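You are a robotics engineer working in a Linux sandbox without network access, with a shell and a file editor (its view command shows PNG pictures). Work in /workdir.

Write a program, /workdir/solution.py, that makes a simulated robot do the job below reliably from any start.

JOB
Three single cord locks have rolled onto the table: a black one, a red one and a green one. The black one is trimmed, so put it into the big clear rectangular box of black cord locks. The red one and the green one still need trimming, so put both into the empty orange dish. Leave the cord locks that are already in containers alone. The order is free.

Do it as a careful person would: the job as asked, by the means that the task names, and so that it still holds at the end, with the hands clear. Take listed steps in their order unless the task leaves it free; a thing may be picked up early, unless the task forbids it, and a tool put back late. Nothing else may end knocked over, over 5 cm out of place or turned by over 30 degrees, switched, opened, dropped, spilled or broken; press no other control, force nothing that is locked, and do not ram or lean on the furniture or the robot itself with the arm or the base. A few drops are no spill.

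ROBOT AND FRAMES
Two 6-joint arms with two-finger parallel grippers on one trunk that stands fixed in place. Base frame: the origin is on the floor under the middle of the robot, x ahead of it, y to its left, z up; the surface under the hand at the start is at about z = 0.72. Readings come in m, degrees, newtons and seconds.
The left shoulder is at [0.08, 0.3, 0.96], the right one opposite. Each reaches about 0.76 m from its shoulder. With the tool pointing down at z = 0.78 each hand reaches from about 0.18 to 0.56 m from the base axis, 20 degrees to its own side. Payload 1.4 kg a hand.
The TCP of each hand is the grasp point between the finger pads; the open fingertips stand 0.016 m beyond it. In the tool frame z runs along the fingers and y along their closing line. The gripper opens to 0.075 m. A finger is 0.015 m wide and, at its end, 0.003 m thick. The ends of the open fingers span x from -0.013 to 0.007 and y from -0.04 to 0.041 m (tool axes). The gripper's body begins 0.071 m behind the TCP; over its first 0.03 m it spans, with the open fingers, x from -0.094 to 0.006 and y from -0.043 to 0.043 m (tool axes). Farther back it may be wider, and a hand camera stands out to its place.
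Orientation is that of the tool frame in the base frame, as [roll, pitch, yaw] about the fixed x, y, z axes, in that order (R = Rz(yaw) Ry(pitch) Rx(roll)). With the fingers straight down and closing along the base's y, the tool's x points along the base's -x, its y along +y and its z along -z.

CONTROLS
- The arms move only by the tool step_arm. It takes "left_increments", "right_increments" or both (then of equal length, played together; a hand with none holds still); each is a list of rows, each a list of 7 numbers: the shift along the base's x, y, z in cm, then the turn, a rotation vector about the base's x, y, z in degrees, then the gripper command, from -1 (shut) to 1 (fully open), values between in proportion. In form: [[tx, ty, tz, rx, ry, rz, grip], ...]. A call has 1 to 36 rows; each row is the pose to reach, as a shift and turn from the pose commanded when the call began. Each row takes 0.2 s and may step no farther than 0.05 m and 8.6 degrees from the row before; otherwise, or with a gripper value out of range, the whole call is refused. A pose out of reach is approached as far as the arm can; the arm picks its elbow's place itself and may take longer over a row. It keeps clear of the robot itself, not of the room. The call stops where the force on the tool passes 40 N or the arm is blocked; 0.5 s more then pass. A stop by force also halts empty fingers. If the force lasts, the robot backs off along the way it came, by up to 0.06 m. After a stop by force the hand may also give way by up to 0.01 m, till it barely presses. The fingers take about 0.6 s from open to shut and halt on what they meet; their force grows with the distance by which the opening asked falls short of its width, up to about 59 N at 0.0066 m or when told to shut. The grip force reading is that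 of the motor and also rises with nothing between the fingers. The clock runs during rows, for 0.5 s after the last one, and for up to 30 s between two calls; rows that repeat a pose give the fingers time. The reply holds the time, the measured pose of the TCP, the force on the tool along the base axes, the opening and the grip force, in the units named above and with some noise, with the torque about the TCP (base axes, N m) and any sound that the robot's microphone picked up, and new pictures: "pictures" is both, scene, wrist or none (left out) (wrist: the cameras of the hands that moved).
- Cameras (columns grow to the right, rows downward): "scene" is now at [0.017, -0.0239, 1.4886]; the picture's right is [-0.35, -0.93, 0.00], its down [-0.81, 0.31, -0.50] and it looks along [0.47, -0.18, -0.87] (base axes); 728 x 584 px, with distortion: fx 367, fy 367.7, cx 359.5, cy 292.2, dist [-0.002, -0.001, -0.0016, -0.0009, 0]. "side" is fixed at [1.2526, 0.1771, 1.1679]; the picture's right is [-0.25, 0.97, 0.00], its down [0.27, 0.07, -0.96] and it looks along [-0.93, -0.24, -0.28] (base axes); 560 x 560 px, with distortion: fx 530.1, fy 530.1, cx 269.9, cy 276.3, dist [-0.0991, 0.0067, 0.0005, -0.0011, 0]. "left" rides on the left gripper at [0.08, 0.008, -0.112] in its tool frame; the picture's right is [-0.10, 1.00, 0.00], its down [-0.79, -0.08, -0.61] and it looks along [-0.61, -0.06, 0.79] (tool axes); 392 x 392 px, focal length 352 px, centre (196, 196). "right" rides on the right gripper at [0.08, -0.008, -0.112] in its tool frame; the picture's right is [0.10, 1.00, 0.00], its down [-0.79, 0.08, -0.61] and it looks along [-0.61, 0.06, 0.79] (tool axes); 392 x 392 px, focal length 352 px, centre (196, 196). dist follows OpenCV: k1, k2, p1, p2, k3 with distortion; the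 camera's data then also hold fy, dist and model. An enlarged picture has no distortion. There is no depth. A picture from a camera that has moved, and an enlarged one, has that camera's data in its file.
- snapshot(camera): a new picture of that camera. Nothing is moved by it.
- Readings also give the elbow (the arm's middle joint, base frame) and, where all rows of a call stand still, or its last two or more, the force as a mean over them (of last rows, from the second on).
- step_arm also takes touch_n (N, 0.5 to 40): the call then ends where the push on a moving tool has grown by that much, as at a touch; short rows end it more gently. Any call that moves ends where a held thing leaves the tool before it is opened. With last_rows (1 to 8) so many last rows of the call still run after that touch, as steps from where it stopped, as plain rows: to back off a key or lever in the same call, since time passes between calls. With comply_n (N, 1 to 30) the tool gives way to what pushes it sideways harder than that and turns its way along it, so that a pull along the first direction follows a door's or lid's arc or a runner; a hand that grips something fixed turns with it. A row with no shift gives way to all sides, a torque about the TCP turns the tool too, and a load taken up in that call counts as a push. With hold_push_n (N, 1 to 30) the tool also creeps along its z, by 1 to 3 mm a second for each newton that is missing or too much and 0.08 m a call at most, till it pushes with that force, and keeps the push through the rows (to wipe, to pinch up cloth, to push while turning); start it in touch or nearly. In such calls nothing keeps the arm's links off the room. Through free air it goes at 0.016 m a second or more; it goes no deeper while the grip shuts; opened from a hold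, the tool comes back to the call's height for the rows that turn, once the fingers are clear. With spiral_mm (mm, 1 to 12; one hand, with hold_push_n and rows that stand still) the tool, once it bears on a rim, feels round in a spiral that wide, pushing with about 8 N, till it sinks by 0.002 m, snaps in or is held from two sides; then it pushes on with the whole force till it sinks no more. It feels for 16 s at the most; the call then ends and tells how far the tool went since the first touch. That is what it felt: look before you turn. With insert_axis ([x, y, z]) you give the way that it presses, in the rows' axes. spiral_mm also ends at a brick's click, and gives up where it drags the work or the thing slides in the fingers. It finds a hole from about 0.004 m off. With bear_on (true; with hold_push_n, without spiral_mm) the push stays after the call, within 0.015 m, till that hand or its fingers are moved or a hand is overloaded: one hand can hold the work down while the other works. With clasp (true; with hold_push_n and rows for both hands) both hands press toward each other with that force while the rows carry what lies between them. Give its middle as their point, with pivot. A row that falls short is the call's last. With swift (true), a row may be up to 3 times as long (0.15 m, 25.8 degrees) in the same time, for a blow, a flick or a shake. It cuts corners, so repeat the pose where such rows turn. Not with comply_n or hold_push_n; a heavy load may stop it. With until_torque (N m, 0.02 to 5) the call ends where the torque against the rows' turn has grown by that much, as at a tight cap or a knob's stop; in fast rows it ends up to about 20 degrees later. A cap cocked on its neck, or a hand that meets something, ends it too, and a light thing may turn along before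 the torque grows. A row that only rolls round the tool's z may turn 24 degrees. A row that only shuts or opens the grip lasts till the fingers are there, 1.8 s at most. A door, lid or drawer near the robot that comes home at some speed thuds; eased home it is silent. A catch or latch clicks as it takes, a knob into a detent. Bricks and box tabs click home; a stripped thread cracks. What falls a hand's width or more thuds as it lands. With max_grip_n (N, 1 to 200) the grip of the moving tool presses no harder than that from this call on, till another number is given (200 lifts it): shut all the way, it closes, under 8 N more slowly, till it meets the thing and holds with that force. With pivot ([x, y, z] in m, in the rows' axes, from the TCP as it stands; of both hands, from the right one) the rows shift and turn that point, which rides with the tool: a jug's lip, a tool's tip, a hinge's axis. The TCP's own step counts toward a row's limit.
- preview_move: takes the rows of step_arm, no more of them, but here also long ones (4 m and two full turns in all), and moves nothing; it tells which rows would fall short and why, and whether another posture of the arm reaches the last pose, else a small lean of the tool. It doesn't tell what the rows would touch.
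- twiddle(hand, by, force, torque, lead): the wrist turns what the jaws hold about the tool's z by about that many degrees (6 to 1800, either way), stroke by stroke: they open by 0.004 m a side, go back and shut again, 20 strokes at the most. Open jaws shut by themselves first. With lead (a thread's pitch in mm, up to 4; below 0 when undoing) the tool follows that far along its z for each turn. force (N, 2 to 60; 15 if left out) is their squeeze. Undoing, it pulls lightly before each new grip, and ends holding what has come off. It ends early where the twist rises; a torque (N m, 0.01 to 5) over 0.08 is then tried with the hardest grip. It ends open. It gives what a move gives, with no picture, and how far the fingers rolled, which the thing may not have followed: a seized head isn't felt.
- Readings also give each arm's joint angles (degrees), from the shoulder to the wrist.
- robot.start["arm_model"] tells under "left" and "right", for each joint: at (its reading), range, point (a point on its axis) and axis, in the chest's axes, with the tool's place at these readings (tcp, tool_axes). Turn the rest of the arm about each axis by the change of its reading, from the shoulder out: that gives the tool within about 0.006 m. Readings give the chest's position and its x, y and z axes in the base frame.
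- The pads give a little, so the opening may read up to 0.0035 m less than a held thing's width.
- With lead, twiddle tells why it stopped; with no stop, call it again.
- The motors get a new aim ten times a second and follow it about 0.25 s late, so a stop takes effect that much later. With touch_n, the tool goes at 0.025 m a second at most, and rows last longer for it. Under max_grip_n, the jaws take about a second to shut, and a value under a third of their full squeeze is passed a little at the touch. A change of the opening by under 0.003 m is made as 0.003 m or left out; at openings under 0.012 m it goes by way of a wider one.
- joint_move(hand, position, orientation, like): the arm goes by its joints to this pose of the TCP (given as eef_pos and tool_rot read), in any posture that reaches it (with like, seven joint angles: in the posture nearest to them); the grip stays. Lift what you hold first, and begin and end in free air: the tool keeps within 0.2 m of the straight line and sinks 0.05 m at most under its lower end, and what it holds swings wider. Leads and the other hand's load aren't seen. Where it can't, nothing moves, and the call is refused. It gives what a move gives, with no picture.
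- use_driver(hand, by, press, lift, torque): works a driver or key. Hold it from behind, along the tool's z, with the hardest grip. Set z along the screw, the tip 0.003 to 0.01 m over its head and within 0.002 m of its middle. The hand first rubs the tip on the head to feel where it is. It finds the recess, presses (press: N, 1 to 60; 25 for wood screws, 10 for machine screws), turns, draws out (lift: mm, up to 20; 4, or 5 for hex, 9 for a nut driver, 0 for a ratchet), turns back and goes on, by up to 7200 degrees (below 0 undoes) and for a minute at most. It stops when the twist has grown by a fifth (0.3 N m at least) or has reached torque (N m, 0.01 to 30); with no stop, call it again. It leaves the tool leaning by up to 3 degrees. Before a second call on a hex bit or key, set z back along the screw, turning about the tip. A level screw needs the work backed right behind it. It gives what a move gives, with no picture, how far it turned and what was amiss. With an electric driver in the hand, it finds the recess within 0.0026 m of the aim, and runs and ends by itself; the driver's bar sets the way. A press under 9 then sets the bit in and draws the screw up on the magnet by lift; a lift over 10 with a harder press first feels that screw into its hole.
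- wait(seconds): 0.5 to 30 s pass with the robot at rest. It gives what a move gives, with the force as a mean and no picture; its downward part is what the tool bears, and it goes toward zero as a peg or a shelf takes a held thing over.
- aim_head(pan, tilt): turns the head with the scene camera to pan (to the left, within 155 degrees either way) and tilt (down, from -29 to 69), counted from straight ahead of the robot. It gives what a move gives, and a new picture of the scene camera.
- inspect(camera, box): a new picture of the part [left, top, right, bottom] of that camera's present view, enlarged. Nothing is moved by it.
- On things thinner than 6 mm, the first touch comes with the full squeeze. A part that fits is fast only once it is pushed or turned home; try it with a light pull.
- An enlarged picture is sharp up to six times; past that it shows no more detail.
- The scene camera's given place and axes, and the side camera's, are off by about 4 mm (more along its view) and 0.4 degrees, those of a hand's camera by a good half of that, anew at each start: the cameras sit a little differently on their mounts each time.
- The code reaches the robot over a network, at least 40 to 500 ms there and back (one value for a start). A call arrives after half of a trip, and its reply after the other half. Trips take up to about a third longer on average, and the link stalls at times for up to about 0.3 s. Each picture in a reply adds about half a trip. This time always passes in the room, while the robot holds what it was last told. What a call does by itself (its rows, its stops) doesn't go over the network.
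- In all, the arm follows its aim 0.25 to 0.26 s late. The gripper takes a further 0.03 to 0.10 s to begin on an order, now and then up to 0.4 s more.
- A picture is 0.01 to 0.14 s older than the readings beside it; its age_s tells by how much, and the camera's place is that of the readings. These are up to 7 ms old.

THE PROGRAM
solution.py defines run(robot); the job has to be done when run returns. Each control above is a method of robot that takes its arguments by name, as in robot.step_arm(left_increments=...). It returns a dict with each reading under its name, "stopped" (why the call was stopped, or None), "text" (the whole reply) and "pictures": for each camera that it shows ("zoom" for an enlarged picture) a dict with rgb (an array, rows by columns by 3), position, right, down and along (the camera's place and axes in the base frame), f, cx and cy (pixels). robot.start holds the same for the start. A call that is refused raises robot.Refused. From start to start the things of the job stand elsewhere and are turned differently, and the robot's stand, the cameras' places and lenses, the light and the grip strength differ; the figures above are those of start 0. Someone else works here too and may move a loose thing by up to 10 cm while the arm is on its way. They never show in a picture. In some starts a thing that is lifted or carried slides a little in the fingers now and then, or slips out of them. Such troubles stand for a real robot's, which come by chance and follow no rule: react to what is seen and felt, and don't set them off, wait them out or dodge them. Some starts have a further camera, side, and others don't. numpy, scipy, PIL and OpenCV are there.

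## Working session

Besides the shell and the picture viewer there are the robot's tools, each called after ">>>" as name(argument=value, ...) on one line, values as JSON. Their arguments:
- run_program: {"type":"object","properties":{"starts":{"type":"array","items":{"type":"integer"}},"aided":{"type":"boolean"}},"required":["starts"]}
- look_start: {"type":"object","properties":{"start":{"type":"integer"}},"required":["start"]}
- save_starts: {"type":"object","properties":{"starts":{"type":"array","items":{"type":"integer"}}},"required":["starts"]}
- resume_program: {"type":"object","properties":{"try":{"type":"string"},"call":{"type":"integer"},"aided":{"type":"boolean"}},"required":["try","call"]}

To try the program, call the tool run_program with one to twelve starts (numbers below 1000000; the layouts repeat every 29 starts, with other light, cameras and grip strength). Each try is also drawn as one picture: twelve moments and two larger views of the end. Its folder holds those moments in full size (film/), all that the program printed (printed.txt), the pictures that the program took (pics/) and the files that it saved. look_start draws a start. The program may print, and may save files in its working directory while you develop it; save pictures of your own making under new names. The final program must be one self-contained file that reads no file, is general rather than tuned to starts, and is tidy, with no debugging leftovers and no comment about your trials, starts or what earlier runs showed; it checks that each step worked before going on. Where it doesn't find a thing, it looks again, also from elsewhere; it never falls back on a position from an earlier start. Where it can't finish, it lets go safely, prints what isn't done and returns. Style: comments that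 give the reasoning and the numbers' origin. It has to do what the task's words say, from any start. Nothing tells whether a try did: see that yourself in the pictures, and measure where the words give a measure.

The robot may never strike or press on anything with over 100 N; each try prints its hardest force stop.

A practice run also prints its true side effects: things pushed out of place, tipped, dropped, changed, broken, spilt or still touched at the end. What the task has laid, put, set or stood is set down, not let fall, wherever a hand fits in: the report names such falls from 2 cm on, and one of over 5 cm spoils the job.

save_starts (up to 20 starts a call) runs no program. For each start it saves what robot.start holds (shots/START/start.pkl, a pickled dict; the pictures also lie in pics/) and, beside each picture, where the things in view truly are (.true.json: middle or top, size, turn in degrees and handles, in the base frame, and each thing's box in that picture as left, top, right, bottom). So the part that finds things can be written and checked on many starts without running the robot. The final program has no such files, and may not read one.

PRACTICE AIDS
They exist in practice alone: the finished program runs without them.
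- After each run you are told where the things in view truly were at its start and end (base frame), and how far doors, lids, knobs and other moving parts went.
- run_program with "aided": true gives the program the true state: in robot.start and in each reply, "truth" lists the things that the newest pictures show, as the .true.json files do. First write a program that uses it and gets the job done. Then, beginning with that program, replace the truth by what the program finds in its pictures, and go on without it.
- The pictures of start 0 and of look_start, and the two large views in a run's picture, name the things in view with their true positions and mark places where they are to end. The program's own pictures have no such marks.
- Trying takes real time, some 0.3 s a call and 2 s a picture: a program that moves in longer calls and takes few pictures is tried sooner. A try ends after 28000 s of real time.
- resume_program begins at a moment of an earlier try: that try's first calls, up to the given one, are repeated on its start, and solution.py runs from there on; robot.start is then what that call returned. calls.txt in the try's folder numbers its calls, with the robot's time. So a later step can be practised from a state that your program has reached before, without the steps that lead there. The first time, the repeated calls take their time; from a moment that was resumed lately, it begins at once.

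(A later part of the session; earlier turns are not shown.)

```bash
cd /workdir && python3 dev/grasps.py runs/037* ; cat dev/lg.sh dev/pk.sh dev/ctx.sh; grep -v "step\|mount\|go " runs/037_start64/out.txt | cut -c1-230 | head -120
```

```text
037_start58 gre lean 25 inc 0 pl  -16 t [ 1.9  1.1 16.5] m [ 1.7 -0.9 -3.8] T moved [ 1.8 -0.9 -1.1] gap 0.0148 Fx -8.1 el 45.7 
037_start58 red lean 15 inc -7 pl   20 t [ 1.8 -0.3 14.2] m [ 1.1 -0.2 -0.5] T moved [-3.1  1.6 -1.9] gap 0.0144 Fx 3.0 el 42.4 
037_start58 bla lean 46 inc 0 pl  -41 t [ 2.2  0.6 13.1] m [ 0.7 -0.0 -0.6]  moved [ 0.6 -0.5 -1.5] gap 0.0148 Fx -0.2 el 40.1 
037_start58 bla lean 20 inc 0 pl -157 t [ 0.6  0.7 11.7] m [0.0 1.0 0.7]  moved [-0.2  1.1 -0.5] gap 0.0148 Fx 7.0 el 47.7 
037_start59 gre lean 25 inc 0 pl  179 t [ 2.6 -1.8 12.6] m [ 0.8 -1.7 -0.5]  moved [ 1.1  2.5 -0.9] gap 0.0152 Fx -0.9 el 39.3 
037_start59 red lean 10 inc 0 pl  -15 t [ 2.5  1.3 11.4] m [0.1 1.8 0.5]  moved [-1.1  0.1 -0.2] gap 0.0146 Fx -12.1 el 39.0 
037_start59 bla lean 30 inc 0 pl -160 t [ 2.7  0.7 11.8] m [-1.0  0.9  0.1]  moved [ 0.2 -0.5  0.1] gap 0.0146 Fx -3.5 el 38.5 
037_start59 bla lean 15 inc 0 pl -169 t [ 2.9 -1.5 11.5] m [ 0.0 -2.1  0.4] T moved [-0.8 -0.4 -1. ] gap 0.0146 Fx 7.5 el 44.0 
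037_start61 bla lean 25 inc 0 pl  167 t [ 0.9 -0.6 13.4] m [ 1.1 -0.9 -0.2]  moved [ 1.1 -1.5  0.2] gap 0.0147 Fx -5.5 el 42.5 
037_start61 bla lean 20 inc 0 pl  158 t [ 1.9  0.3 13.4] m [ 0.3  0.4 -0.5]  moved [ 1.8  0.8 -2.2] gap 0.0149 Fx -4.2 el 55.2 
037_start61 gre lean 35 inc 7 pl -162 t [ 3.9  1.5 12.7] m [1.2 1.5 0.6]  moved [-0.4  0.  -0.4] gap 0.0145 Fx -2.6 el 40.5 
037_start61 red lean 30 inc 0 pl   18 t [ 2.1  0.5 11.6] m [-0.4  0.7  0.7]  moved [ 0.3 -1.3  0. ] gap 0.0145 Fx -3.2 el 42.7 
037_start62 gre lean 0 inc 0 pl  -17 t [-1.9  0.4 11.7] m [0.8 0.2 0.1] T moved [-0.3  0.  -0.9] gap 0.0144 Fx -6.0 el 50.8 
037_start62 red lean 5 inc 0 pl   20 t [ 2.2 -0.8 12.6] m [-0.6 -0.9 -0.6]  moved [-0.3  0.2 -2. ] gap 0.0147 Fx -11.4 el 46.5 
037_start62 bla lean 44 inc 0 pl -160 t [ 1.1 -0.3 13.1] m [ 0.8 -0.4  0.5]  moved [ 2.  -1.8  0.2] gap 0.0147 Fx -5.6 el 42.0 
037_start62 bla lean 20 inc 0 pl  165 t [-0.5 -0.4 11.6] m [1.7 0.1 1.0] T moved [1.1 0.8 5.6] gap 0.0147 Fx -5.5 el 44.2 
037_start63 gre lean 10 inc 0 pl  -14 t [ 3.5  1.7 13. ] m [ 0.1  2.0 -0.0]  moved [-0.2 -0.1  0. ] gap 0.0148 Fx -3.7 el 47.0 
037_start63 bla lean 25 inc 0 pl  162 t [ 3.2  1.4 12.3] m [-0.1  1.9 -0.2]  moved [ 0.7 -0.6 -1.1] gap 0.0144 Fx 0.2 el 53.7 
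037_start63 bla lean 20 inc 0 pl    2 t [ 2.3  1.  11.8] m [-1.0  0.4  1.0]  moved [1.1 1.5 0.1] gap 0.0148 Fx -12.0 el 47.8 
037_start63 red lean 30 inc 0 pl  164 t [ 3.4  0.5 12.1] m [-0.1  1.7 -0.4]  moved [ 0.3 -0.6 -1. ] gap 0.0144 Fx -5.8 el 48.5 
037_start64 gre lean 0 inc 0 pl   16 t [ 1.   1.1 10.6] m [0.4 1.0 1.3]  moved [ 0.7 -0.3 -0.6] gap 0.0146 Fx -5.0 el 95.6 
037_start64 red lean 15 inc 0 pl   18 t [ 0.8 -0.1 11.1] m [0.3 0.1 1.0]  moved [0.  0.1 0.1] gap 0.0147 Fx -4.9 el 40.4 
037_start64 bla lean 44 inc 0 pl  -49 t [ 2.3 -0.9 11. ] m [-1.3  1.1  1.0]  moved [-0.3 -0.5  0.2] gap 0.0166 Fx -10.2 el 42.8 
037_start64 bla lean 20 inc 0 pl -173 t [ 2.1 -2.2 12.6] m [ 1.6 -1.5  0.2]  moved [ 0.8  0.1 -0.7] gap 0.015 Fx -3.8 el 47.4 
#!/bin/bash
# compact log
grep -v "   step\|spots\|close\|   go \|mount\|known box\|now dish \[-\?[02].0 *-\?[02].0\] box \[0.0 0.0\]\|  travel\|  sight [a-z]* \[" $1/out.txt | sed -e 's/ q \[.*//' -e 's/errors \[/e[/' -e 's/  */ /g' -e "s/[(']//g" | cut -c1-${2:-170}
#!/bin/bash
# very compact log of the grasps
dev/lg.sh $1 400 | grep -v "^options\|now dish" | sed -e 's/ e\[.*resid/ r/;s/grip \[[^]]*\]//;s/^survey dish.*\] [-0-9.]* \[\([a-z]\)/survey [\1/;s/ 726.4//g;s/ in tool / t/' | awk '/^ t|^ miss/{printf "%s",$0; f=1; next} {if(f)print ""; f=0; print}' | sed -e "s,^ t.* miss, miss,;s,^ t\[[^m]*$,," | grep -v "^$" | cut -c1-${2:-200}
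#!/bin/bash
# context before the k-th match: run pattern lines [k]
n=$(grep -n "$2" runs/$1/out.txt | sed -n "${4:-1}p" | cut -d: -f1)
head -$n runs/$1/out.txt | grep -v "mount\|known\|now dish\|spots\|close" | tail -$3 | sed 's/errors.*//;s/  */ /g;s/, / /g;s/step joints [a-z]* /   J/;s/step [a-z]* //' | cut -c1-${5:-150}
  spots black [[ 224.4, -108.0], [225.4,  11.5]]
  spots green []
  spots red []
  spots black [[633.3,  85.6], [222.5,   8.6], [730.0, 254.4], [688.6, 361.1], [ 224.4, -108.0], [424.9, 251.5], [ 112.8, -405.2], [724.1, 354.2], [112.8, 400.6], [198.8, 453.9], [244.2, 254.4], [333.1, 281.1], [ 123.7, -386.4], [
  close black 1.003664924921031
  spots green [[422.9, 198.2]]
  close green 0.9860639640717708
  spots red [[601.7, 190.3], [601.7, 312.7], [600.7, 359.1], [543.4, 371.0], [617.5, 325.5], [572.0, 365.0], [521.7, 374.9], [615.5, 356.2], [465.4, 362.1], [491.1, 440.1], [500.9, 485.5], [496.0, 461.8], [655.0, 356.2], [675.7, 4
  close red 1.0115808897822272
survey dish [306.0 -48.0] box [ 634.0 -131.0] -79.0 [('black', [633.7,  86.8, 726.4], 236.0, ('green', [421.9, 198.2, 726.4], 8.0, ('red', [600.0, 189.1, 726.4], 48.0] {'red', 'green', 'black'}
options green [(1.0, 'left', 'to_dish', (1.5, 'right', 'to_dish']
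 grasp left cost 0.0 spot [421.9 198.2 726.4] az -8 lean 0 incl 0 beyond -114.0 clear 72.5 q [-15.0  41.0 -78.0 -52.0   0.0  -7.0]
  travel left height 917.9000000000002 clear 148.42527697003632
  sight green [-15.3  -4.0  -6.6]
  in tool [16.8 -5.1 89.6] grip [ 0.5  0.0 11.2] errors [0.1 0.3 0.0 0.2 0.6 0.1] [11.3  1.0  3.8] resid [-0.4 -0.2 -0.9]
   known box 83.15491
  now dish [0.0 0.0] box [0.0 0.0]
 grasp left cost 0.0 spot [421.9 198.2 726.4] az -8 lean 0 incl 0 beyond -124.7 clear 72.5 q [-15.0  42.0 -82.0 -50.0   0.0  -8.0]
  sight green [-0.5  1.5  3.7]
  in tool [ 1.7 -0.1 35.9] grip [ 0.5  0.0 11.2] errors [0.1 0.3 0.4 0.9 1.8 0.3] [ 4.5 -3.0  1.7] resid [-1.1  0.0  1.0]
  sight green [-1.6  0.9  2.4]
  in tool [ 0.7  1.1 22.6] grip [ 0.9  0.0 11.6] errors [0.1 0.3 0.5 0.5 2.2 0.3] [ 5.4 -5.0 -0.5] resid [-1.7  0.4  2.0]
  miss [  0.6   1.4 -10.9] False
  sight green [-0.3  0.3  0.1]
  in tool [ 1.0  1.1 10.6] grip [ 1.1  0.0 11.8] errors [0.1 0.3 0.7 0.3 2.6 0.1] [ 5.5 -6.1 -1.6] resid [-1.6  0.4  1.4]
  miss [0.4 1.0 1.3] False
   known box 83.36696
  now dish [0.0 0.0] box [0.0 0.0]
 dish cost 1.0 spot [290.4 -32.4 730.4] az -45 lean 0 incl 0 beyond -93.4 clear 19.2 q [-54.0  38.0 -71.0 -57.0   0.0  -9.0]
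  travel left height 806.0307897605069 clear 32.848379862337126
   known box 74.14526
  now dish [0.0 0.0] box [0.0 0.0]
  down by [-0.1 -0.3  2.6]
  travel left height 919.9999999999998 clear 94.31341661661288
  spots black [[ 225.4, -116.9], [226.4,  13.5]]
  spots green [[288.6, -32.9]]
  close green 0.9911557079433716
  spots red []
  spots black [[633.3,  85.6], [222.5,  10.5], [730.0, 255.4], [688.6, 361.1], [ 224.4, -114.9], [424.9, 251.5], [ 112.8, -405.2], [242.2, 253.5], [724.1, 354.2], [198.8, 455.9], [112.8, 399.6], [ 123.7, -386.4], [333.1, 281.1], [
  close black 1.0036620844111965
  spots red [[601.7, 190.3], [598.7, 310.7], [615.5, 323.6], [522.7, 374.9], [595.7, 360.1], [573.0, 365.0], [538.5, 372.0], [613.5, 357.1], [465.4, 362.1], [490.1, 436.1], [500.9, 485.5], [496.0, 461.8], [656.0, 357.1], [674.7, 4
  close red 1.0093475767830247
survey dish [304.0 -50.0] box [ 633.0 -131.0] -79.49999999999999 [('green', [286.5, -32.3, 730.4], 332.0, ('black', [633.7,  86.8, 726.4], 236.0, ('red', [599.9, 189.1, 726.4], 48.0] {'red', 'black'}
options red [(1.4, 'left', 'to_dish', (38.2, 'right', 'to_dish']
 grasp left cost 0.5 spot [599.9 189.1 726.4] az 30 lean 20 incl 0 beyond -22.3 clear 66.3 q [-12.0  20.0 -35.0 -60.0  13.0 -41.0]
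  travel left height 921.0945124771296 clear 150.94702146419132
  sight red [-1.8  6.8  3.4]
  in tool [ 1.3  6.7 81.3] grip [ 1.5  0.0 12.2] errors [-0.8 -0.0 -0.1  0.7  2.4  0.4] [13.1 -3.6  2.7] resid [-0.5  1.9  0.5]
   known box 83.31301
  now dish [0.0 0.0] box [0.0 0.0]
 grasp left cost 0.2 spot [599.9 189.1 726.4] az 30 lean 15 incl 0 beyond -12.5 clear 68.6 q [-12.0  16.0 -27.0 -67.0  10.0 -41.0]
  sight red [-1.1 -1.0  1.2]
  in tool [10.0 -1.9 34.8] grip [ 1.4  0.0 12.1] errors [-0.7 -0.1 -0.2  0.8  2.3  0.6] [13.5 -3.8  3.0] resid [-1.2  1.3  1.4]
  sight red [ 0.0 -0.5  0.2]
  in tool [ 4.8 -1.1 27.3] grip [ 1.3  0.0 12.0] errors [-0.6 -0.1 -0.2  0.8  2.2  0.5] [13.1 -3.6  3.1] resid [-1.2  1.1  1.4]
  miss [  0.9  -0.8 -15.6] False
  sight red [-0.2 -0.0 -0.1]
  in tool [ 0.8 -0.1 11.1] grip [ 1.3  0.0 12.0] errors [-0.6 -0.2 -0.1  0.8  2.1  0.5] [12.9 -3.4  3.3] resid [-1.4  1.2  1.5]
  miss [0.3 0.1 1.0] False
   known box 83.305565
  now dish [0.0 0.0] box [0.0 0.0]
 dish cost 1.3 spot [319.6 -65.6 730.4] az -45 lean 15 incl 0 beyond -117.0 clear 18.6 q [-56.0  42.0 -79.0 -38.0   3.0 -10.0]
  travel left height 806.3581936382772 clear 32.57618774573368
   known box 83.51265
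  now dish [-2.0  0.0] box [0.0 0.0]
  down by [ 0.7 -1.3  2.3]
  travel left height 920.0 clear 112.71946896885154
  spots black [[224.4,  11.5], [ 225.4, -123.8]]
  spots green [[286.6, -36.9]]
  close green 0.9911286116679087
  spots red [[316.3, -69.5]]
  close red 1.008593627674376
  spots black [[633.3,  85.6], [222.5,  11.5], [688.6, 361.1], [424.9, 251.5], [ 112.8, -405.2], [ 224.4, -123.8], [724.1, 354.2], [244.2, 254.4], [112.8, 399.6], [333.1, 281.1], [197.8, 457.9], [389.3, 397.6], [303.4, 304.8], [41
  close black 1.003664924921031
survey dish [300.0 -54.0] box [ 632.0 -124.0] -78.0 [('green', [284.7, -35.6, 730.4], 328.0, ('red', [315.4, -69.8, 730.4], 328.0, ('black', [633.7,  86.8, 726.4], 236.0] {'black'}
options black [(5.7, 'left', 'to_table', (7.8, 'left', 'to_box', (60.7, 'right', 'to_box']
 grasp left cost 3.7 spot [633.7  86.8 726.4] az -75 lean 44 incl 0 beyond -13.7 clear 25.9 q [-13.0  13.0 -28.0 -50.0 -38.0  54.0]
  travel left height 922.2477692170023 clear 111.39422975375625
  sight black [-1.9 -4.8  2.1]
  in tool [-3.1 -2.6 83.2] grip [ 1.9  0.0 12.6] errors [ 0.0 -0.3 -0.1  0.8  2.4  0.1] [12.4 -7.1  3.4] resid [-0.5 -1.3  0.7]
   known box 82.785614
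  now dish [0.0 0.0] box [0.0 0.0]
 grasp left cost 3.2 spot [633.7  86.8 726.4] az -75 lean 44 incl 0 beyond -13.8 clear 25.9 q [-12.0  13.0 -28.0 -51.0 -38.0  54.0]
  sight black [-0.5  1.9  0.7]
  in tool [24.8 -0.2 30.2] grip [ 1.9  0.0 12.6] errors [-0.0 -0.3 -0.2  0.8  2.4  0.3] [13.0 -7.1  3.7] resid [-0.8 -0.1  1.2]
  sight black [ 0.2  0.4 -0.1]
  in tool [12.7 -0.4 22.3] grip [ 1.9  0.0 12.6] errors [-0.1 -0.3 -0.2  0.9  2.4  0.4] [12.9 -7.0  3.8] resid [-0.6  0.0  1.1]
  miss [ -0.5   1.1 -14.5] False
  sight black [-0.3  0.8  0.1]
  in tool [ 2.3 -0.9 11.0] grip [ 1.9  0.0 12.6] errors [-0.1 -0.3 -0.2  0.9  2.3  0.4] [13.2 -6.8  4.0] resid [-1.0  0.6  1.2]
  miss [-1.3  1.1  1.0] False
   known box 83.50401
  now dish [0.0 0.0] box [0.0 0.0]
 relay cost 1.4 spot [450.0 100.0 726.4] az -82 lean 42 incl 0 beyond -177.9 clear 30.4 q [-17.0  47.0 -99.0 -18.0 -38.0  59.0]
  travel left height 789.9999999999997 clear 36.682742535527964
  down by [-0.7 -0.3  1.7]
  travel left height 920.0 clear 106.38616473969954
  spots black [[224.4,  11.5], [ 225.4, -123.8]]
  spots green [[286.6, -36.9]]
  close green 0.9911320495745872
  spots red [[316.3, -69.5]]
  close red 1.0085930989193552
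  spots black [[450.6, 104.3], [222.5,  11.5], [730.0, 254.4], [688.6, 361.1], [425.9, 251.5], [ 112.8, -405.2], [ 224.4, -123.8], [242.2, 253.5], [198.8, 457.9], [112.8, 399.6], [ 123.7, -386.4], [724.1, 354.2], [389.3, 398.6], [
  close black 0.9943415498057234
survey dish [300.0 -54.0] box [ 634.0 -131.0] -79.0 [('green', [284.7, -35.5, 730.4], 328.0, ('red', [315.4, -69.8, 730.4], 328.0, ('black', [451.4, 104.8, 726.4], 232.0] {'black'}
options black [(0.6, 'right', 'to_box', (5.1, 'left', 'to_table', (5.1, 'left', 'to_box']
 grasp right cost 0.2 spot [451.4 104.8 726.4] az 45 lean 20 incl 0 beyond -14.4 clear 47.0 q [ 46.0  16.0 -29.0 -57.0  -0.0   1.0]
  travel right height 916.9000000000003 clear 58.02049516824726
  sight black [-13.1   8.1  -1.7]
  in tool [ 6.1 16.5 85.9] grip [ 1.5  0.0 12.2] errors [-0.4  0.4 -0.3 -0.6 -1.0 -0.1] [9.5 0.6 0.5] resid [-0.3  0.3 -0.4]
   known box 50.47497
  now dish [0.0 0.0] box [0.0 0.0]
 grasp right cost 0.2 spot [451.4 104.8 726.4] az 45 lean 20 incl 0 beyond -21.3 clear 47.0 q [ 47.0  19.0 -35.0 -54.0  -1.0   2.0]
  sight black [-3.0  1.5  3.8]
  in tool [10.1  2.5 32.6] grip [ 1.5  0.0 12.2] errors [-0.7 -0.1 -0.3  0.1  2.4  0.1] [16.8 -8.4  1.6] resid [-1.2 -0.4  1.5]
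  sight black [ 0.4 -0.1 -0.4]
  in tool [ 7.4 -2.0 25.0] grip [ 2.4  0.0 13.1] errors [-0.7 -0.1 -0.3  0.2  2.2  0.1] [16.2 -8.2  1.6] resid [-0.8 -0.3  0.9]
  miss [  0.3  -1.2 -13.0] False
  sight black [-0.3 -1.7  1.6]
  in tool [ 2.1 -2.2 12.6] grip [ 2.3  0.0 13.0] errors [-0.7 -0.2 -0.2  0.3  1.9 -0.4] [14.7 -7.0  1.8] resid [-1.2 -1.4  2.0]
```

>>> run_program(starts=[65,67,68,69,80,83,84])

```text
start 65: the program ran to its end; ended at 279 s after 189 calls; force stops 0; side effects: none; picture: runs/038_start65/film.png
truly, at the start (base frame, m): cord lock middle [0.606, 0.087, 0.726], turned -139.0 degrees; storage box middle [0.692, -0.13, 0.788], turned -14.0 degrees; cord lock middle [0.663, 0.221, 0.726], turned 123.0 degrees; plastic dish middle [0.341, 0.033, 0.739], turned 58.0 degrees; cord lock middle [0.51, 0.145, 0.726], turned 122.0 degrees; red cord lock plunger middle [0.659, 0.227, 0.726], slid to -0.0 (shut 0.0, open 0.003); power lead middle [0.451, 0.311, 0.547]; power bank plug middle [0.377, 0.356, 0.548], turned 136.0 degrees; record key middle [0.512, 0.317, 0.561], slid to -0.0 (shut 0.0, open 0.001); carrying loop middle [0.44, 0.35, 0.535]; kitchen scale middle [0.595, -0.565, 0.729], turned -90.0 degrees; recorder fan middle [0.54, 0.334, 0.553], turned to 0.0 degrees (shut 0.0, open 360.0); recorder plug middle [0.543, 0.29, 0.55], turned 156.0 degrees; power bank middle [0.424, 0.421, 0.54], turned 136.0 degrees; data recorder middle [0.548, 0.333, 0.54], turned 156.0 degrees; camera lead middle [0.573, 0.404, 0.506]
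truly, at the end (base frame, m): cord lock middle [0.695, -0.112, 0.765], turned 91.0 degrees; storage box middle [0.692, -0.13, 0.788], turned -14.0 degrees; cord lock middle [0.342, 0.012, 0.73], turned 74.0 degrees; plastic dish middle [0.346, 0.033, 0.739], turned 58.0 degrees; cord lock middle [0.328, 0.048, 0.73], turned 110.0 degrees; kitchen scale middle [0.595, -0.565, 0.729], turned -90.0 degrees; sanding block middle [0.55, -0.715, 0.735], turned -178.0 degrees; power bank plug middle [0.377, 0.356, 0.548], turned 136.0 degrees; power bank middle [0.424, 0.421, 0.54], turned 136.0 degrees; carrying loop middle [0.44, 0.35, 0.535]; power lead middle [0.451, 0.311, 0.547]; record key middle [0.512, 0.317, 0.561], slid to -0.0 (shut 0.0, open 0.001); rubber stamp middle [0.525, -0.795, 0.759], turned -180.0 degrees; recorder fan middle [0.54, 0.334, 0.553], turned to 0.0 degrees (shut 0.0, open 360.0); green cord lock plunger middle [0.326, 0.055, 0.73], slid to -0.0 (shut 0.0, open 0.003); data recorder middle [0.548, 0.333, 0.54], turned 156.0 degrees
truly, parts that move: red cord lock plunger slides from 0 (shut) to 3 (open) mm: -0 at the start, -0 to -0 on the way, -0 at the end; record key slides from 0 (shut) to 1 (open) mm: -0 at the start, -0 to -0 on the way, -0 at the end; recorder fan turns from 0 (shut) to 360 (open) degrees: 0 at the start, 0 to 0 on the way, 0 at the end; kitchen scale tare button slides from 0 (shut) to 2 (open) mm: -0 at the start, -0 to -0 on the way, -0 at the end; green cord lock plunger slides from 0 (shut) to 3 (open) mm: -0 at the start, -0 to -0 on the way, -0 at the end; black cord lock plunger slides from 0 (shut) to 3 (open) mm: -0 at the start, -0 to 1.7 on the way, -0 at the end
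Done: the black cord lock is in the box, the red and the green one are in the dish.

start 67: the program ran to its end; ended at 233 s after 173 calls; force stops 0; side effects: none; picture: runs/038_start67/film.png
truly, at the start (base frame, m): cord lock middle [0.734, 0.232, 0.726], turned -168.0 degrees; storage box middle [0.681, 0.012, 0.788], turned 0.0 degrees; cord lock middle [0.622, 0.289, 0.726], turned 118.0 degrees; plastic dish middle [0.384, 0.118, 0.739], turned -20.0 degrees; cord lock middle [0.478, 0.275, 0.726], turned 55.0 degrees; green cord lock plunger middle [0.482, 0.281, 0.726], slid to -0.0 (shut 0.0, open 0.003); red cord lock plunger middle [0.619, 0.295, 0.726], slid to -0.0 (shut 0.0, open 0.003); kitchen scale tare button middle [0.509, -0.57, 0.739], slid to -0.0 (shut 0.0, open 0.002); kitchen scale middle [0.595, -0.515, 0.729], turned -90.0 degrees; power lead middle [0.451, 0.361, 0.547]; record key middle [0.512, 0.367, 0.561], slid to -0.0 (shut 0.0, open 0.001); power bank plug middle [0.377, 0.406, 0.548], turned 136.0 degrees; carrying loop middle [0.44, 0.4, 0.535]; recorder plug middle [0.543, 0.34, 0.55], turned 156.0 degrees; recorder fan middle [0.54, 0.384, 0.553], turned to 0.0 degrees (shut 0.0, open 360.0); black cord lock plunger middle [0.727, 0.231, 0.726], slid to -0.0 (shut 0.0, open 0.003)
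truly, at the end (base frame, m): cord lock middle [0.698, 0.007, 0.759], turned -148.0 degrees; storage box middle [0.681, 0.012, 0.788], turned 0.0 degrees; cord lock middle [0.368, 0.136, 0.73], turned 118.0 degrees; plastic dish middle [0.384, 0.118, 0.739], turned -20.0 degrees; cord lock middle [0.404, 0.117, 0.73], turned 18.0 degrees; kitchen scale tare button middle [0.509, -0.57, 0.739], slid to -0.0 (shut 0.0, open 0.002); kitchen scale middle [0.595, -0.515, 0.729], turned -90.0 degrees; sanding block middle [0.55, -0.665, 0.735], turned -178.0 degrees; red cord lock plunger middle [0.365, 0.143, 0.73], slid to -0.0 (shut 0.0, open 0.003); power bank plug middle [0.377, 0.406, 0.548], turned 136.0 degrees; green cord lock plunger middle [0.41, 0.12, 0.73], slid to -0.0 (shut 0.0, open 0.003); power bank middle [0.424, 0.471, 0.54], turned 136.0 degrees; power lead middle [0.451, 0.361, 0.547]; carrying loop middle [0.44, 0.4, 0.535]; record key middle [0.512, 0.367, 0.561], slid to -0.0 (shut 0.0, open 0.001); recorder fan middle [0.54, 0.384, 0.553], turned to 0.0 degrees (shut 0.0, open 360.0)
truly, parts that move: green cord lock plunger slides from 0 (shut) to 3 (open) mm: -0 at the start, -0 to -0 on the way, -0 at the end; red cord lock plunger slides from 0 (shut) to 3 (open) mm: -0 at the start, -0 to -0 on the way, -0 at the end; kitchen scale tare button slides from 0 (shut) to 2 (open) mm: -0 at the start, -0 to -0 on the way, -0 at the end; record key slides from 0 (shut) to 1 (open) mm: -0 at the start, -0 to -0 on the way, -0 at the end; recorder fan turns from 0 (shut) to 360 (open) degrees: 0 at the start, 0 to 0 on the way, 0 at the end; black cord lock plunger slides from 0 (shut) to 3 (open) mm: -0 at the start, -0 to -0 on the way, -0 at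 the end
Done: the black cord lock is in the box, the red and the green one are in the dish.

start 68: the program ran to its end; ended at 251 s after 185 calls; force stops 0; side effects: none; picture: runs/038_start68/film.png
truly, at the start (base frame, m): cord lock middle [0.555, 0.156, 0.726], turned -161.0 degrees; storage box middle [0.681, -0.124, 0.788], turned -94.0 degrees; cord lock middle [0.595, 0.103, 0.726], turned -69.0 degrees; plastic dish middle [0.337, 0.149, 0.739], turned -21.0 degrees; cord lock middle [0.613, 0.224, 0.726], turned -124.0 degrees; black cord lock plunger middle [0.548, 0.154, 0.726], slid to -0.0 (shut 0.0, open 0.003); green cord lock plunger middle [0.609, 0.218, 0.726], slid to -0.0 (shut 0.0, open 0.003); kitchen scale tare button middle [0.509, -0.57, 0.739], slid to -0.0 (shut 0.0, open 0.002); kitchen scale middle [0.595, -0.515, 0.729], turned -90.0 degrees; power lead middle [0.451, 0.361, 0.547]; record key middle [0.512, 0.367, 0.561], slid to -0.0 (shut 0.0, open 0.001); power bank plug middle [0.377, 0.406, 0.548], turned 136.0 degrees; carrying loop middle [0.44, 0.4, 0.535]; recorder plug middle [0.543, 0.34, 0.55], turned 156.0 degrees; recorder fan middle [0.54, 0.384, 0.553], turned to 0.0 degrees (shut 0.0, open 360.0); power bank middle [0.424, 0.471, 0.54], turned 136.0 degrees
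truly, at the end (base frame, m): cord lock middle [0.69, -0.105, 0.762], turned -140.0 degrees; storage box middle [0.681, -0.124, 0.788], turned -94.0 degrees; cord lock middle [0.336, 0.175, 0.73], turned -82.0 degrees; plastic dish middle [0.337, 0.149, 0.739], turned -21.0 degrees; cord lock middle [0.314, 0.133, 0.732], turned -103.0 degrees; kitchen scale tare button middle [0.509, -0.57, 0.739], slid to -0.0 (shut 0.0, open 0.002); kitchen scale middle [0.595, -0.515, 0.729], turned -90.0 degrees; red cord lock plunger middle [0.337, 0.168, 0.73], slid to -0.0 (shut 0.0, open 0.003); sanding block middle [0.55, -0.665, 0.735], turned -178.0 degrees; power bank plug middle [0.377, 0.406, 0.548], turned 136.0 degrees; green cord lock plunger middle [0.312, 0.126, 0.729], slid to -0.0 (shut 0.0, open 0.003); rubber stamp middle [0.525, -0.745, 0.759], turned -180.0 degrees; power bank middle [0.424, 0.471, 0.54], turned 136.0 degrees; power lead middle [0.451, 0.361, 0.547]; carrying loop middle [0.44, 0.4, 0.535]; record key middle [0.512, 0.367, 0.561], slid to -0.0 (shut 0.0, open 0.001)
truly, parts that move: black cord lock plunger slides from 0 (shut) to 3 (open) mm: -0 at the start, -0 to -0 on the way, -0 at the end; green cord lock plunger slides from 0 (shut) to 3 (open) mm: -0 at the start, -0 to -0 on the way, -0 at the end; kitchen scale tare button slides from 0 (shut) to 2 (open) mm: -0 at the start, -0 to -0 on the way, -0 at the end; record key slides from 0 (shut) to 1 (open) mm: -0 at the start, -0 to -0 on the way, -0 at the end; recorder fan turns from 0 (shut) to 360 (open) degrees: 0 at the start, 0 to 0 on the way, 0 at the end; red cord lock plunger slides from 0 (shut) to 3 (open) mm: -0 at the start, -0 to -0 on the way, -0 at the end
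Done: the black cord lock is in the box, the red and the green one are in the dish.

start 69: the program ran to its end; ended at 315 s after 187 calls; force stops 0; side effects: none; picture: runs/038_start69/film.png
truly, at the start (base frame, m): cord lock middle [0.52, 0.243, 0.726], turned -29.0 degrees; storage box middle [0.672, -0.117, 0.788], turned -98.0 degrees; cord lock middle [0.568, 0.156, 0.726], turned -73.0 degrees; plastic dish middle [0.359, 0.12, 0.739], turned 156.0 degrees; cord lock middle [0.643, 0.196, 0.726], turned 122.0 degrees; black cord lock plunger middle [0.526, 0.24, 0.726], slid to -0.0 (shut 0.0, open 0.003); green cord lock plunger middle [0.639, 0.202, 0.726], slid to -0.0 (shut 0.0, open 0.003); kitchen scale tare button middle [0.559, -0.57, 0.739], slid to -0.0 (shut 0.0, open 0.002); power bank plug middle [0.427, 0.406, 0.548], turned 136.0 degrees; power bank key middle [0.419, 0.444, 0.561], slid to -0.0 (shut 0.0, open 0.001); power lead middle [0.501, 0.361, 0.547]; kitchen scale middle [0.645, -0.515, 0.729], turned -90.0 degrees; record key middle [0.562, 0.367, 0.561], slid to -0.0 (shut 0.0, open 0.001); carrying loop middle [0.49, 0.4, 0.535]; recorder plug middle [0.593, 0.34, 0.55], turned 156.0 degrees; power bank middle [0.474, 0.471, 0.54], turned 136.0 degrees
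truly, at the end (base frame, m): cord lock middle [0.679, -0.103, 0.764], turned -72.0 degrees; storage box middle [0.672, -0.117, 0.788], turned -98.0 degrees; cord lock middle [0.405, 0.069, 0.73], turned -76.0 degrees; plastic dish middle [0.406, 0.05, 0.739], turned 157.0 degrees; cord lock middle [0.404, 0.028, 0.73], turned 74.0 degrees; kitchen scale tare button middle [0.559, -0.57, 0.739], slid to -0.0 (shut 0.0, open 0.002); kitchen scale middle [0.645, -0.515, 0.729], turned -90.0 degrees; power bank key middle [0.419, 0.444, 0.561], slid to -0.0 (shut 0.0, open 0.001); sanding block middle [0.6, -0.665, 0.735], turned -178.0 degrees; power bank plug middle [0.427, 0.406, 0.548], turned 136.0 degrees; power bank middle [0.474, 0.471, 0.54], turned 136.0 degrees; rubber stamp middle [0.575, -0.745, 0.759], turned -180.0 degrees; power lead middle [0.501, 0.361, 0.547]; carrying loop middle [0.49, 0.4, 0.535]; record key middle [0.562, 0.367, 0.561], slid to -0.0 (shut 0.0, open 0.001); red cord lock plunger middle [0.407, 0.062, 0.73], slid to -0.0 (shut 0.0, open 0.003)
truly, parts that move: black cord lock plunger slides from 0 (shut) to 3 (open) mm: -0 at the start, -0 to -0 on the way, -0 at the end; green cord lock plunger slides from 0 (shut) to 3 (open) mm: -0 at the start, -0 to -0 on the way, -0 at the end; kitchen scale tare button slides from 0 (shut) to 2 (open) mm: -0 at the start, -0 to -0 on the way, -0 at the end; power bank key slides from 0 (shut) to 1 (open) mm: -0 at the start, -0 to -0 on the way, -0 at the end; record key slides from 0 (shut) to 1 (open) mm: -0 at the start, -0 to -0 on the way, -0 at the end; red cord lock plunger slides from 0 (shut) to 3 (open) mm: -0 at the start, -0 to -0 on the way, -0 at the end; recorder fan turns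 from 0 (shut) to 360 (open) degrees: 0 at the start, 0 to 0 on the way, 0 at the end
Done: the black cord lock is in the box, the red and the green one are in the dish.

start 80: the program ran to its end; ended at 256 s after 193 calls; force stops 0; side effects: none; picture: runs/038_start80/film.png
truly, at the start (base frame, m): cord lock middle [0.501, 0.127, 0.726], turned -26.0 degrees; storage box middle [0.674, -0.108, 0.788], turned -173.0 degrees; cord lock middle [0.669, 0.162, 0.726], turned 11.0 degrees; plastic dish middle [0.298, 0.041, 0.739], turned -4.0 degrees; cord lock middle [0.442, 0.073, 0.726], turned -150.0 degrees; black cord lock plunger middle [0.508, 0.124, 0.726], slid to -0.0 (shut 0.0, open 0.003); power bank plug middle [0.377, 0.306, 0.548], turned 136.0 degrees; power lead middle [0.451, 0.261, 0.547]; record key middle [0.512, 0.267, 0.561], slid to -0.0 (shut 0.0, open 0.001); red cord lock plunger middle [0.676, 0.163, 0.726], slid to -0.0 (shut 0.0, open 0.003); power bank middle [0.424, 0.371, 0.54], turned 136.0 degrees; carrying loop middle [0.44, 0.3, 0.535]; recorder fan middle [0.54, 0.284, 0.553], turned to 0.0 degrees (shut 0.0, open 360.0); recorder plug middle [0.543, 0.24, 0.55], turned 156.0 degrees; data recorder middle [0.548, 0.283, 0.54], turned 156.0 degrees; kitchen scale middle [0.595, -0.615, 0.729], turned -90.0 degrees
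truly, at the end (base frame, m): cord lock middle [0.673, -0.093, 0.761], turned -46.0 degrees; storage box middle [0.674, -0.108, 0.788], turned -173.0 degrees; cord lock middle [0.306, -0.01, 0.73], turned -72.0 degrees; plastic dish middle [0.307, -0.036, 0.739], turned -4.0 degrees; cord lock middle [0.292, -0.052, 0.73], turned -127.0 degrees; kitchen scale tare button middle [0.509, -0.67, 0.739], slid to -0.0 (shut 0.0, open 0.002); kitchen scale middle [0.595, -0.615, 0.729], turned -90.0 degrees; power bank middle [0.424, 0.371, 0.54], turned 136.0 degrees; power bank plug middle [0.377, 0.306, 0.548], turned 136.0 degrees; sanding block middle [0.55, -0.765, 0.735], turned -178.0 degrees; carrying loop middle [0.44, 0.3, 0.535]; power lead middle [0.451, 0.261, 0.547]; record key middle [0.512, 0.267, 0.561], slid to -0.0 (shut 0.0, open 0.001); recorder fan middle [0.54, 0.284, 0.553], turned to 0.0 degrees (shut 0.0, open 360.0)
truly, parts that move: black cord lock plunger slides from 0 (shut) to 3 (open) mm: -0 at the start, -0 to -0 on the way, -0 at the end; record key slides from 0 (shut) to 1 (open) mm: -0 at the start, -0 to -0 on the way, -0 at the end; red cord lock plunger slides from 0 (shut) to 3 (open) mm: -0 at the start, -0 to -0 on the way, -0 at the end; recorder fan turns from 0 (shut) to 360 (open) degrees: 0 at the start, 0 to 0 on the way, 0 at the end; kitchen scale tare button slides from 0 (shut) to 2 (open) mm: -0 at the start, -0 to -0 on the way, -0 at the end; green cord lock plunger slides from 0 (shut) to 3 (open) mm: -0 at the start, -0 to -0 on the way, -0 at the end
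Done: the black cord lock is in the box, the red and the green one are in the dish.

start 83: the program ran to its end; ended at 312 s after 190 calls; force stops 0; side effects: none; picture: runs/038_start83/film.png
truly, at the start (base frame, m): cord lock middle [0.55, 0.095, 0.726], turned 82.0 degrees; storage box middle [0.675, -0.155, 0.788], turned 100.0 degrees; cord lock middle [0.634, 0.217, 0.726], turned 37.0 degrees; plastic dish middle [0.32, 0.1, 0.739], turned -163.0 degrees; cord lock middle [0.584, 0.077, 0.726], turned 133.0 degrees; black cord lock plunger middle [0.551, 0.102, 0.726], slid to -0.0 (shut 0.0, open 0.003); red cord lock plunger middle [0.64, 0.221, 0.726], slid to -0.0 (shut 0.0, open 0.003); green cord lock plunger middle [0.579, 0.082, 0.726], slid to -0.0 (shut 0.0, open 0.003); power bank plug middle [0.377, 0.356, 0.548], turned 136.0 degrees; power lead middle [0.451, 0.311, 0.547]; record key middle [0.512, 0.317, 0.561], slid to -0.0 (shut 0.0, open 0.001); carrying loop middle [0.44, 0.35, 0.535]; recorder fan middle [0.54, 0.334, 0.553], turned to 0.0 degrees (shut 0.0, open 360.0); kitchen scale middle [0.595, -0.565, 0.729], turned -90.0 degrees; recorder plug middle [0.543, 0.29, 0.55], turned 156.0 degrees; power bank middle [0.424, 0.421, 0.54], turned 136.0 degrees
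truly, at the end (base frame, m): cord lock middle [0.678, -0.133, 0.762], turned 109.0 degrees; storage box middle [0.675, -0.155, 0.788], turned 100.0 degrees; cord lock middle [0.345, 0.084, 0.73], turned -10.0 degrees; plastic dish middle [0.323, 0.1, 0.739], turned -162.0 degrees; cord lock middle [0.308, 0.114, 0.73], turned 115.0 degrees; kitchen scale middle [0.595, -0.565, 0.729], turned -90.0 degrees; sanding block middle [0.55, -0.715, 0.735], turned -178.0 degrees; green cord lock plunger middle [0.305, 0.121, 0.73], slid to -0.0 (shut 0.0, open 0.003); power bank plug middle [0.377, 0.356, 0.548], turned 136.0 degrees; power bank middle [0.424, 0.421, 0.54], turned 136.0 degrees; carrying loop middle [0.44, 0.35, 0.535]; power lead middle [0.451, 0.311, 0.547]; red cord lock plunger middle [0.352, 0.083, 0.73], slid to -0.0 (shut 0.0, open 0.003); record key middle [0.512, 0.317, 0.561], slid to -0.0 (shut 0.0, open 0.001); rubber stamp middle [0.525, -0.795, 0.759], turned -180.0 degrees; recorder fan middle [0.54, 0.334, 0.553], turned to 0.0 degrees (shut 0.0, open 360.0)
truly, parts that move: black cord lock plunger slides from 0 (shut) to 3 (open) mm: -0 at the start, -0 to -0 on the way, -0 at the end; red cord lock plunger slides from 0 (shut) to 3 (open) mm: -0 at the start, -0 to -0 on the way, -0 at the end; green cord lock plunger slides from 0 (shut) to 3 (open) mm: -0 at the start, -0 to -0 on the way, -0 at the end; record key slides from 0 (shut) to 1 (open) mm: -0 at the start, -0 to -0 on the way, -0 at the end; recorder fan turns from 0 (shut) to 360 (open) degrees: 0 at the start, 0 to 0 on the way, 0 at the end; kitchen scale tare button slides from 0 (shut) to 2 (open) mm: -0 at the start, -0 to -0 on the way, -0 at the end
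Done: the black cord lock is in the box, the red and the green one are in the dish.

start 84: the program ran to its end; ended at 271 s after 192 calls; force stops 0; side effects: none; picture: runs/038_start84/film.png
truly, at the start (base frame, m): cord lock middle [0.552, 0.066, 0.726], turned 151.0 degrees; storage box middle [0.702, -0.222, 0.788], turned 114.0 degrees; cord lock middle [0.511, 0.205, 0.726], turned -78.0 degrees; plastic dish middle [0.38, -0.099, 0.739], turned -173.0 degrees; cord lock middle [0.67, 0.166, 0.726], turned 89.0 degrees; power bank key middle [0.419, 0.394, 0.561], slid to -0.0 (shut 0.0, open 0.001); green cord lock plunger middle [0.67, 0.173, 0.726], slid to -0.0 (shut 0.0, open 0.003); power bank plug middle [0.427, 0.356, 0.548], turned 136.0 degrees; power lead middle [0.501, 0.311, 0.547]; record key middle [0.562, 0.317, 0.561], slid to -0.0 (shut 0.0, open 0.001); carrying loop middle [0.49, 0.35, 0.535]; power bank middle [0.474, 0.421, 0.54], turned 136.0 degrees; recorder fan middle [0.59, 0.334, 0.553], turned to 0.0 degrees (shut 0.0, open 360.0); recorder plug middle [0.593, 0.29, 0.55], turned 156.0 degrees; kitchen scale middle [0.645, -0.565, 0.729], turned -90.0 degrees; data recorder middle [0.598, 0.333, 0.54], turned 156.0 degrees
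truly, at the end (base frame, m): cord lock middle [0.708, -0.221, 0.764], turned 95.0 degrees; storage box middle [0.702, -0.222, 0.788], turned 114.0 degrees; cord lock middle [0.381, -0.079, 0.73], turned -109.0 degrees; plastic dish middle [0.377, -0.1, 0.739], turned -174.0 degrees; cord lock middle [0.378, -0.122, 0.73], turned 50.0 degrees; kitchen scale tare button middle [0.559, -0.62, 0.739], slid to -0.0 (shut 0.0, open 0.002); power bank key middle [0.419, 0.394, 0.561], slid to -0.0 (shut 0.0, open 0.001); kitchen scale middle [0.645, -0.565, 0.729], turned -90.0 degrees; green cord lock plunger middle [0.383, -0.117, 0.73], slid to -0.0 (shut 0.0, open 0.003); power bank plug middle [0.427, 0.356, 0.548], turned 136.0 degrees; power bank middle [0.474, 0.421, 0.54], turned 136.0 degrees; sanding block middle [0.6, -0.715, 0.735], turned -178.0 degrees; red cord lock plunger middle [0.378, -0.086, 0.73], slid to -0.0 (shut 0.0, open 0.003); carrying loop middle [0.49, 0.35, 0.535]; power lead middle [0.501, 0.311, 0.547]; record key middle [0.562, 0.317, 0.561], slid to -0.0 (shut 0.0, open 0.001)
truly, parts that move: power bank key slides from 0 (shut) to 1 (open) mm: -0 at the start, -0 to -0 on the way, -0 at the end; green cord lock plunger slides from 0 (shut) to 3 (open) mm: -0 at the start, -0 to -0 on the way, -0 at the end; record key slides from 0 (shut) to 1 (open) mm: -0 at the start, -0 to -0 on the way, -0 at the end; recorder fan turns from 0 (shut) to 360 (open) degrees: 0 at the start, 0 to 0 on the way, 0 at the end; kitchen scale tare button slides from 0 (shut) to 2 (open) mm: -0 at the start, -0 to -0 on the way, -0 at the end; red cord lock plunger slides from 0 (shut) to 3 (open) mm: -0 at the start, -0 to -0 on the way, -0 at the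 end; black cord lock plunger slides from 0 (shut) to 3 (open) mm: -0 at the start, -0 to -0 on the way, -0 at the end
Done: the black cord lock is in the box, the red and the green one are in the dish.
```

```bash
cd /workdir && grep -l "slipped\|left the\|leaves" runs/*/out.txt | head -20; grep -h "Setback" runs/03[0-9]*/out.txt | sort | uniq -c; for r in runs/038_start69 runs/038_start80; do grep -n "now dish\|survey\| dish cost" $r/out.txt | cut -c1-120; done; python3 dev/grasps.py runs/038* | cut -c1-150
```

```text
runs/023_start1/out.txt
runs/027_start6/out.txt
runs/029_start8/out.txt
      2 Setback: the black lock may have been moved
16:survey dish [354.0 124.0] box [ 662.0 -110.0] 82.5 [('black', [516.3, 248.4, 726.4], 328.0, ('green', [638.5, 201.2, 
30:  now dish [0.0 0.0] box [0.0 0.0]
58:  now dish [ 44.0 -68.0] box [0.0 0.0]
101:survey dish [398.0  56.0] box [ 663.0 -110.0] 82.5 [('black', [462.0, -77.8, 726.4], 244.0, ('green', [638.5, 201.1,
115:  now dish [0.0 0.0] box [0.0 0.0]
147:  now dish [0.0 0.0] box [0.0 0.0]
148: dish cost 0.7 spot [398.0  78.0 730.4] az -90 lean 20 incl 0 beyond -150.0 clear 20.8 q [-32.0  47.0 -90.0 -36.0 -1
159:  now dish [0.0 0.0] box [0.0 0.0]
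199:survey dish [398.0  56.0] box [ 663.0 -110.0] 82.5 [('red', [400.1,  75.5, 730.4], 284.0, ('black', [462.0, -77.8, 7
213:  now dish [0.0 0.0] box [0.0 0.0]
247:  now dish [2.0 0.0] box [0.0 0.0]
248: dish cost 0.9 spot [398.0  34.0 730.4] az -90 lean 30 incl 0 beyond -150.5 clear 20.7 q [-33.0  46.0 -90.0 -28.0 -2
262:  now dish [0.0 0.0] box [0.0 0.0]
305:survey dish [400.0  56.0] box [ 662.0 -110.0] 82.0 [('green', [399.8,  34.0, 730.4], 76.0, ('red', [400.9,  74.5, 73
319:  now dish [0.0 0.0] box [0.0 0.0]
349:  now dish [0.0 0.0] box [0.0 0.0]
361:  now dish [0.0 0.0] box [0.0 0.0]
396:survey dish [400.0  56.0] box [ 663.0 -110.0] 82.5 [('green', [399.9,  34.0, 730.4], 76.0, ('red', [400.9,  74.4, 73
16:survey dish [296.0  48.0] box [ 666.0 -100.0] 7.499999999999999 [('black', [500.1, 135.6, 726.4], 332.0, ('green', [4
30:  now dish [0.0 0.0] box [0.0 0.0]
60:  now dish [0.0 0.0] box [0.0 0.0]
113:survey dish [296.0  48.0] box [ 666.0 -100.0] 7.499999999999999 [('black', [477.2,  98.0, 726.4], 356.0, ('green', [
127:  now dish [0.0 0.0] box [0.0 0.0]
159:  now dish [  6.0 -74.0] box [0.0 0.0]
160: dish cost 1.0 spot [286.4 -41.6 730.4] az 52 lean 15 incl 0 beyond -207.2 clear 19.5 q [  47.0   56.0 -107.0  -25.0
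174:  now dish [0.0 0.0] box [0.0 0.0]
213:survey dish [302.0 -26.0] box [ 666.0 -100.0] 7.499999999999999 [('green', [288.8, -41.1, 730.4], 232.0, ('black', [
227:  now dish [0.0 0.0] box [0.0 0.0]
263:  now dish [0.0 0.0] box [0.0 0.0]
275:  now dish [0.0 0.0] box [0.0 0.0]
316:survey dish [302.0 -26.0] box [ 669.0 -100.0] 8.0 [('green', [288.8, -41.1, 730.4], 232.0, ('red', [667.7, 170.4, 72
330:  now dish [0.0 0.0] box [0.0 0.0]
360:  now dish [0.0 0.0] box [0.0 0.0]
361: dish cost 1.0 spot [302.0  -4.0 730.4] az -90 lean 30 incl 0 beyond -203.9 clear 21.4 q [ -49.0   53.0 -106.0  -13.
375:  now dish [0.0 0.0] box [0.0 0.0]
411:survey dish [304.0 -28.0] box [ 666.0 -100.0] 7.499999999999999 [('green', [290.3, -43.6, 730.4], 232.0, ('red', [30
038_start65 gre lean 10 inc 0 pl  162 t [ 2.7  1.2 12. ] m [-0.0  1.5  0.3]  moved [ 1.5 -1.7 -0.9] gap 0.0147 Fx 0.8 el 68.4 
038_start65 red lean 35 inc 0 pl  165 t [ 1.7  0.2 13. ] m [ 0.4 -0.1 -0.3]  moved [-1.4 -1.2 -0.3] gap 0.0147 Fx -1.3 el 38.9 
038_start65 bla lean -30 inc 0 pl  122 t [-2.5  1.6 12.4] m [-1.6  0.4 -0.2] T moved [-2.3  0.2  0.4] gap 0.0174 Fx 1.6 el 42.0 
038_start65 bla lean 30 inc 0 pl  178 t [ 1.9  0.8 11.8] m [-0.7  0.4  1.1]  moved [1.7 0.9 0.5] gap 0.015 Fx -7.0 el 46.9 
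038_start67 gre lean 0 inc 0 pl   14 t [-3.  -0.4 12.4] m [ 1.6  0.7 -0.7]  moved [ 1.7  0.5 -2. ] gap 0.0146 Fx -2.6 el 77.7 
038_start67 red lean 20 inc 0 pl  164 t [ 1.8  2.2 12.9] m [ 1.8  1.3 -0.4] T moved [-0.1  0.   0.2] gap 0.0146 Fx -2.7 el 40.6 
038_start67 bla lean 44 inc 0 pl -160 t [ 1.8  0.8 11.6] m [-0.5  0.8  0.8]  moved [ 0.1 -0.1 -0.7] gap 0.0146 Fx 8.2 el 38.0 
038_start68 bla lean 15 inc 0 pl -164 t [ 2.4 -1.4 12.5] m [-0.2 -1.5  0.3]  moved [ 1.4 -0.7  0.3] gap 0.0147 Fx -7.3 el 52.0 
038_start68 bla lean 40 inc 0 pl  166 t [ 1.9 -0.4 12.2] m [ 0.1 -0.5  0.7]  moved [1.4 2.5 0.1] gap 0.0149 Fx -5.4 el 53.2 
038_start68 gre lean 30 inc 0 pl -166 t [ 1.8 -1.7 12.5] m [ 1.1 -1.4 -0.0]  moved [ 1.8 -0.5  0. ] gap 0.0146 Fx -4.6 el 45.9 
038_start68 red lean 42 inc 0 pl    3 t [ 3.4  1.2 11.1] m [0.7 2.4 0.5]  moved [0.4 0.7 0.1] gap 0.0149 Fx -13.6 el 43.6 
038_start69 bla lean 0 inc 0 pl  -17 t [ 2.   0.9 12.6] m [-0.6  1.1 -0.8]  moved [ 0.3 -0.3 -1.2] gap 0.0147 Fx -1.9 el 51.6 
038_start69 red lean 20 inc 0 pl   10 t [ 2.2  0.6 11.1] m [0.5 1.1 0.8]  moved [-1.4  0.6 -0.6] gap 0.0147 Fx 7.4 el 52.6 
038_start69 gre lean 30 inc 0 pl  165 t [ 1.4  0.6 12.2] m [0.6 0.3 0.4]  moved [-0.4 -0.4  0. ] gap 0.0145 Fx -9.3 el 38.9 
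038_start69 bla lean 46 inc -7 pl -176 t [ 3.1 -0.6 11.6] m [-0.4 -1.6  1.5]  moved [0.7 0.6 0.4] gap 0.0147 Fx -2.2 el 121.2 
038_start80 bla lean 5 inc 0 pl  -13 t [ 1.4  0.2 11.5] m [0.3 0.2 0.8]  moved [-0.6  1.5 -1. ] gap 0.015 Fx -0.5 el 58.4 
038_start80 gre lean 15 inc 0 pl -178 t [ 2.6  0.2 10.8] m [-1.4 -0.6  1.0]  moved [-0.1  0.3  0.3] gap 0.015 Fx -10.8 el 37.5 
038_start80 bla lean 30 inc 0 pl  -16 t [ 1.1  1.3 12.3] m [0.3 1.3 0.5]  moved [ 0.2 -0.9 -0.1] gap 0.0146 Fx -1.3 el 49.6 
038_start80 red lean 35 inc 0 pl   20 t [ 1.5 -0.7 13.2] m [ 0.5 -0.8 -0.4]  moved [ 1.5  0.4 -0.5] gap 0.0146 Fx -8.5 el 42.3 
038_start83 red lean 25 inc 0 pl   14 t [ 1.3  0.6 12.2] m [0.3 0.8 1.0]  moved [ 1.6  0.9 -0.2] gap 0.0148 Fx -7.5 el 41.8 
038_start83 gre lean 40 inc 0 pl  177 t [ 1.5  0.6 12.6] m [0.7 0.2 0.3]  moved [ 1.3 -0.5  0.6] gap 0.0151 Fx -8.3 el 79.8 
038_start83 bla lean 15 inc 0 pl  166 t [ 3.1  0.9 10.8] m [0.7 2.1 0.7]  moved [-0.5 -0.1 -0.1] gap 0.0148 Fx -6.6 el 39.3 
038_start83 bla lean 25 inc 0 pl  173 t [ 3.   0.6 10.8] m [-1.9  0.1  0.9]  moved [ 0.6  0.4 -0.2] gap 0.0148 Fx -7.7 el 42.0 
038_start84 red lean 0 inc 0 pl  -20 t [-0.5 -0.2 11.8] m [ 0.6 -1.1 -0.4]  moved [-1.2 -0.5 -0.3] gap 0.0148 Fx -2.9 el 58.6 
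038_start84 bla lean 20 inc 0 pl  178 t [ 1.1 -0.9 13.3] m [ 0.3 -1.1 -1.0]  moved [ 0.7 -0.1  0.1] gap 0.0148 Fx -12.0 el 46.8 
038_start84 bla lean 25 inc 0 pl  162 t [ 2.1 -0.6 11. ] m [-0.6 -0.9  1.2]  moved [1.2 2.1 0.2] gap 0.0148 Fx -6.1 el 45.3 
038_start84 gre lean 42 inc 0 pl  141 t [ 0.6  1.  12.8] m [ 1.5 -0.1  0.7]  moved [ 2.3 -0.3  0.2] gap 0.0144 Fx -10.3 el 42.9 
```

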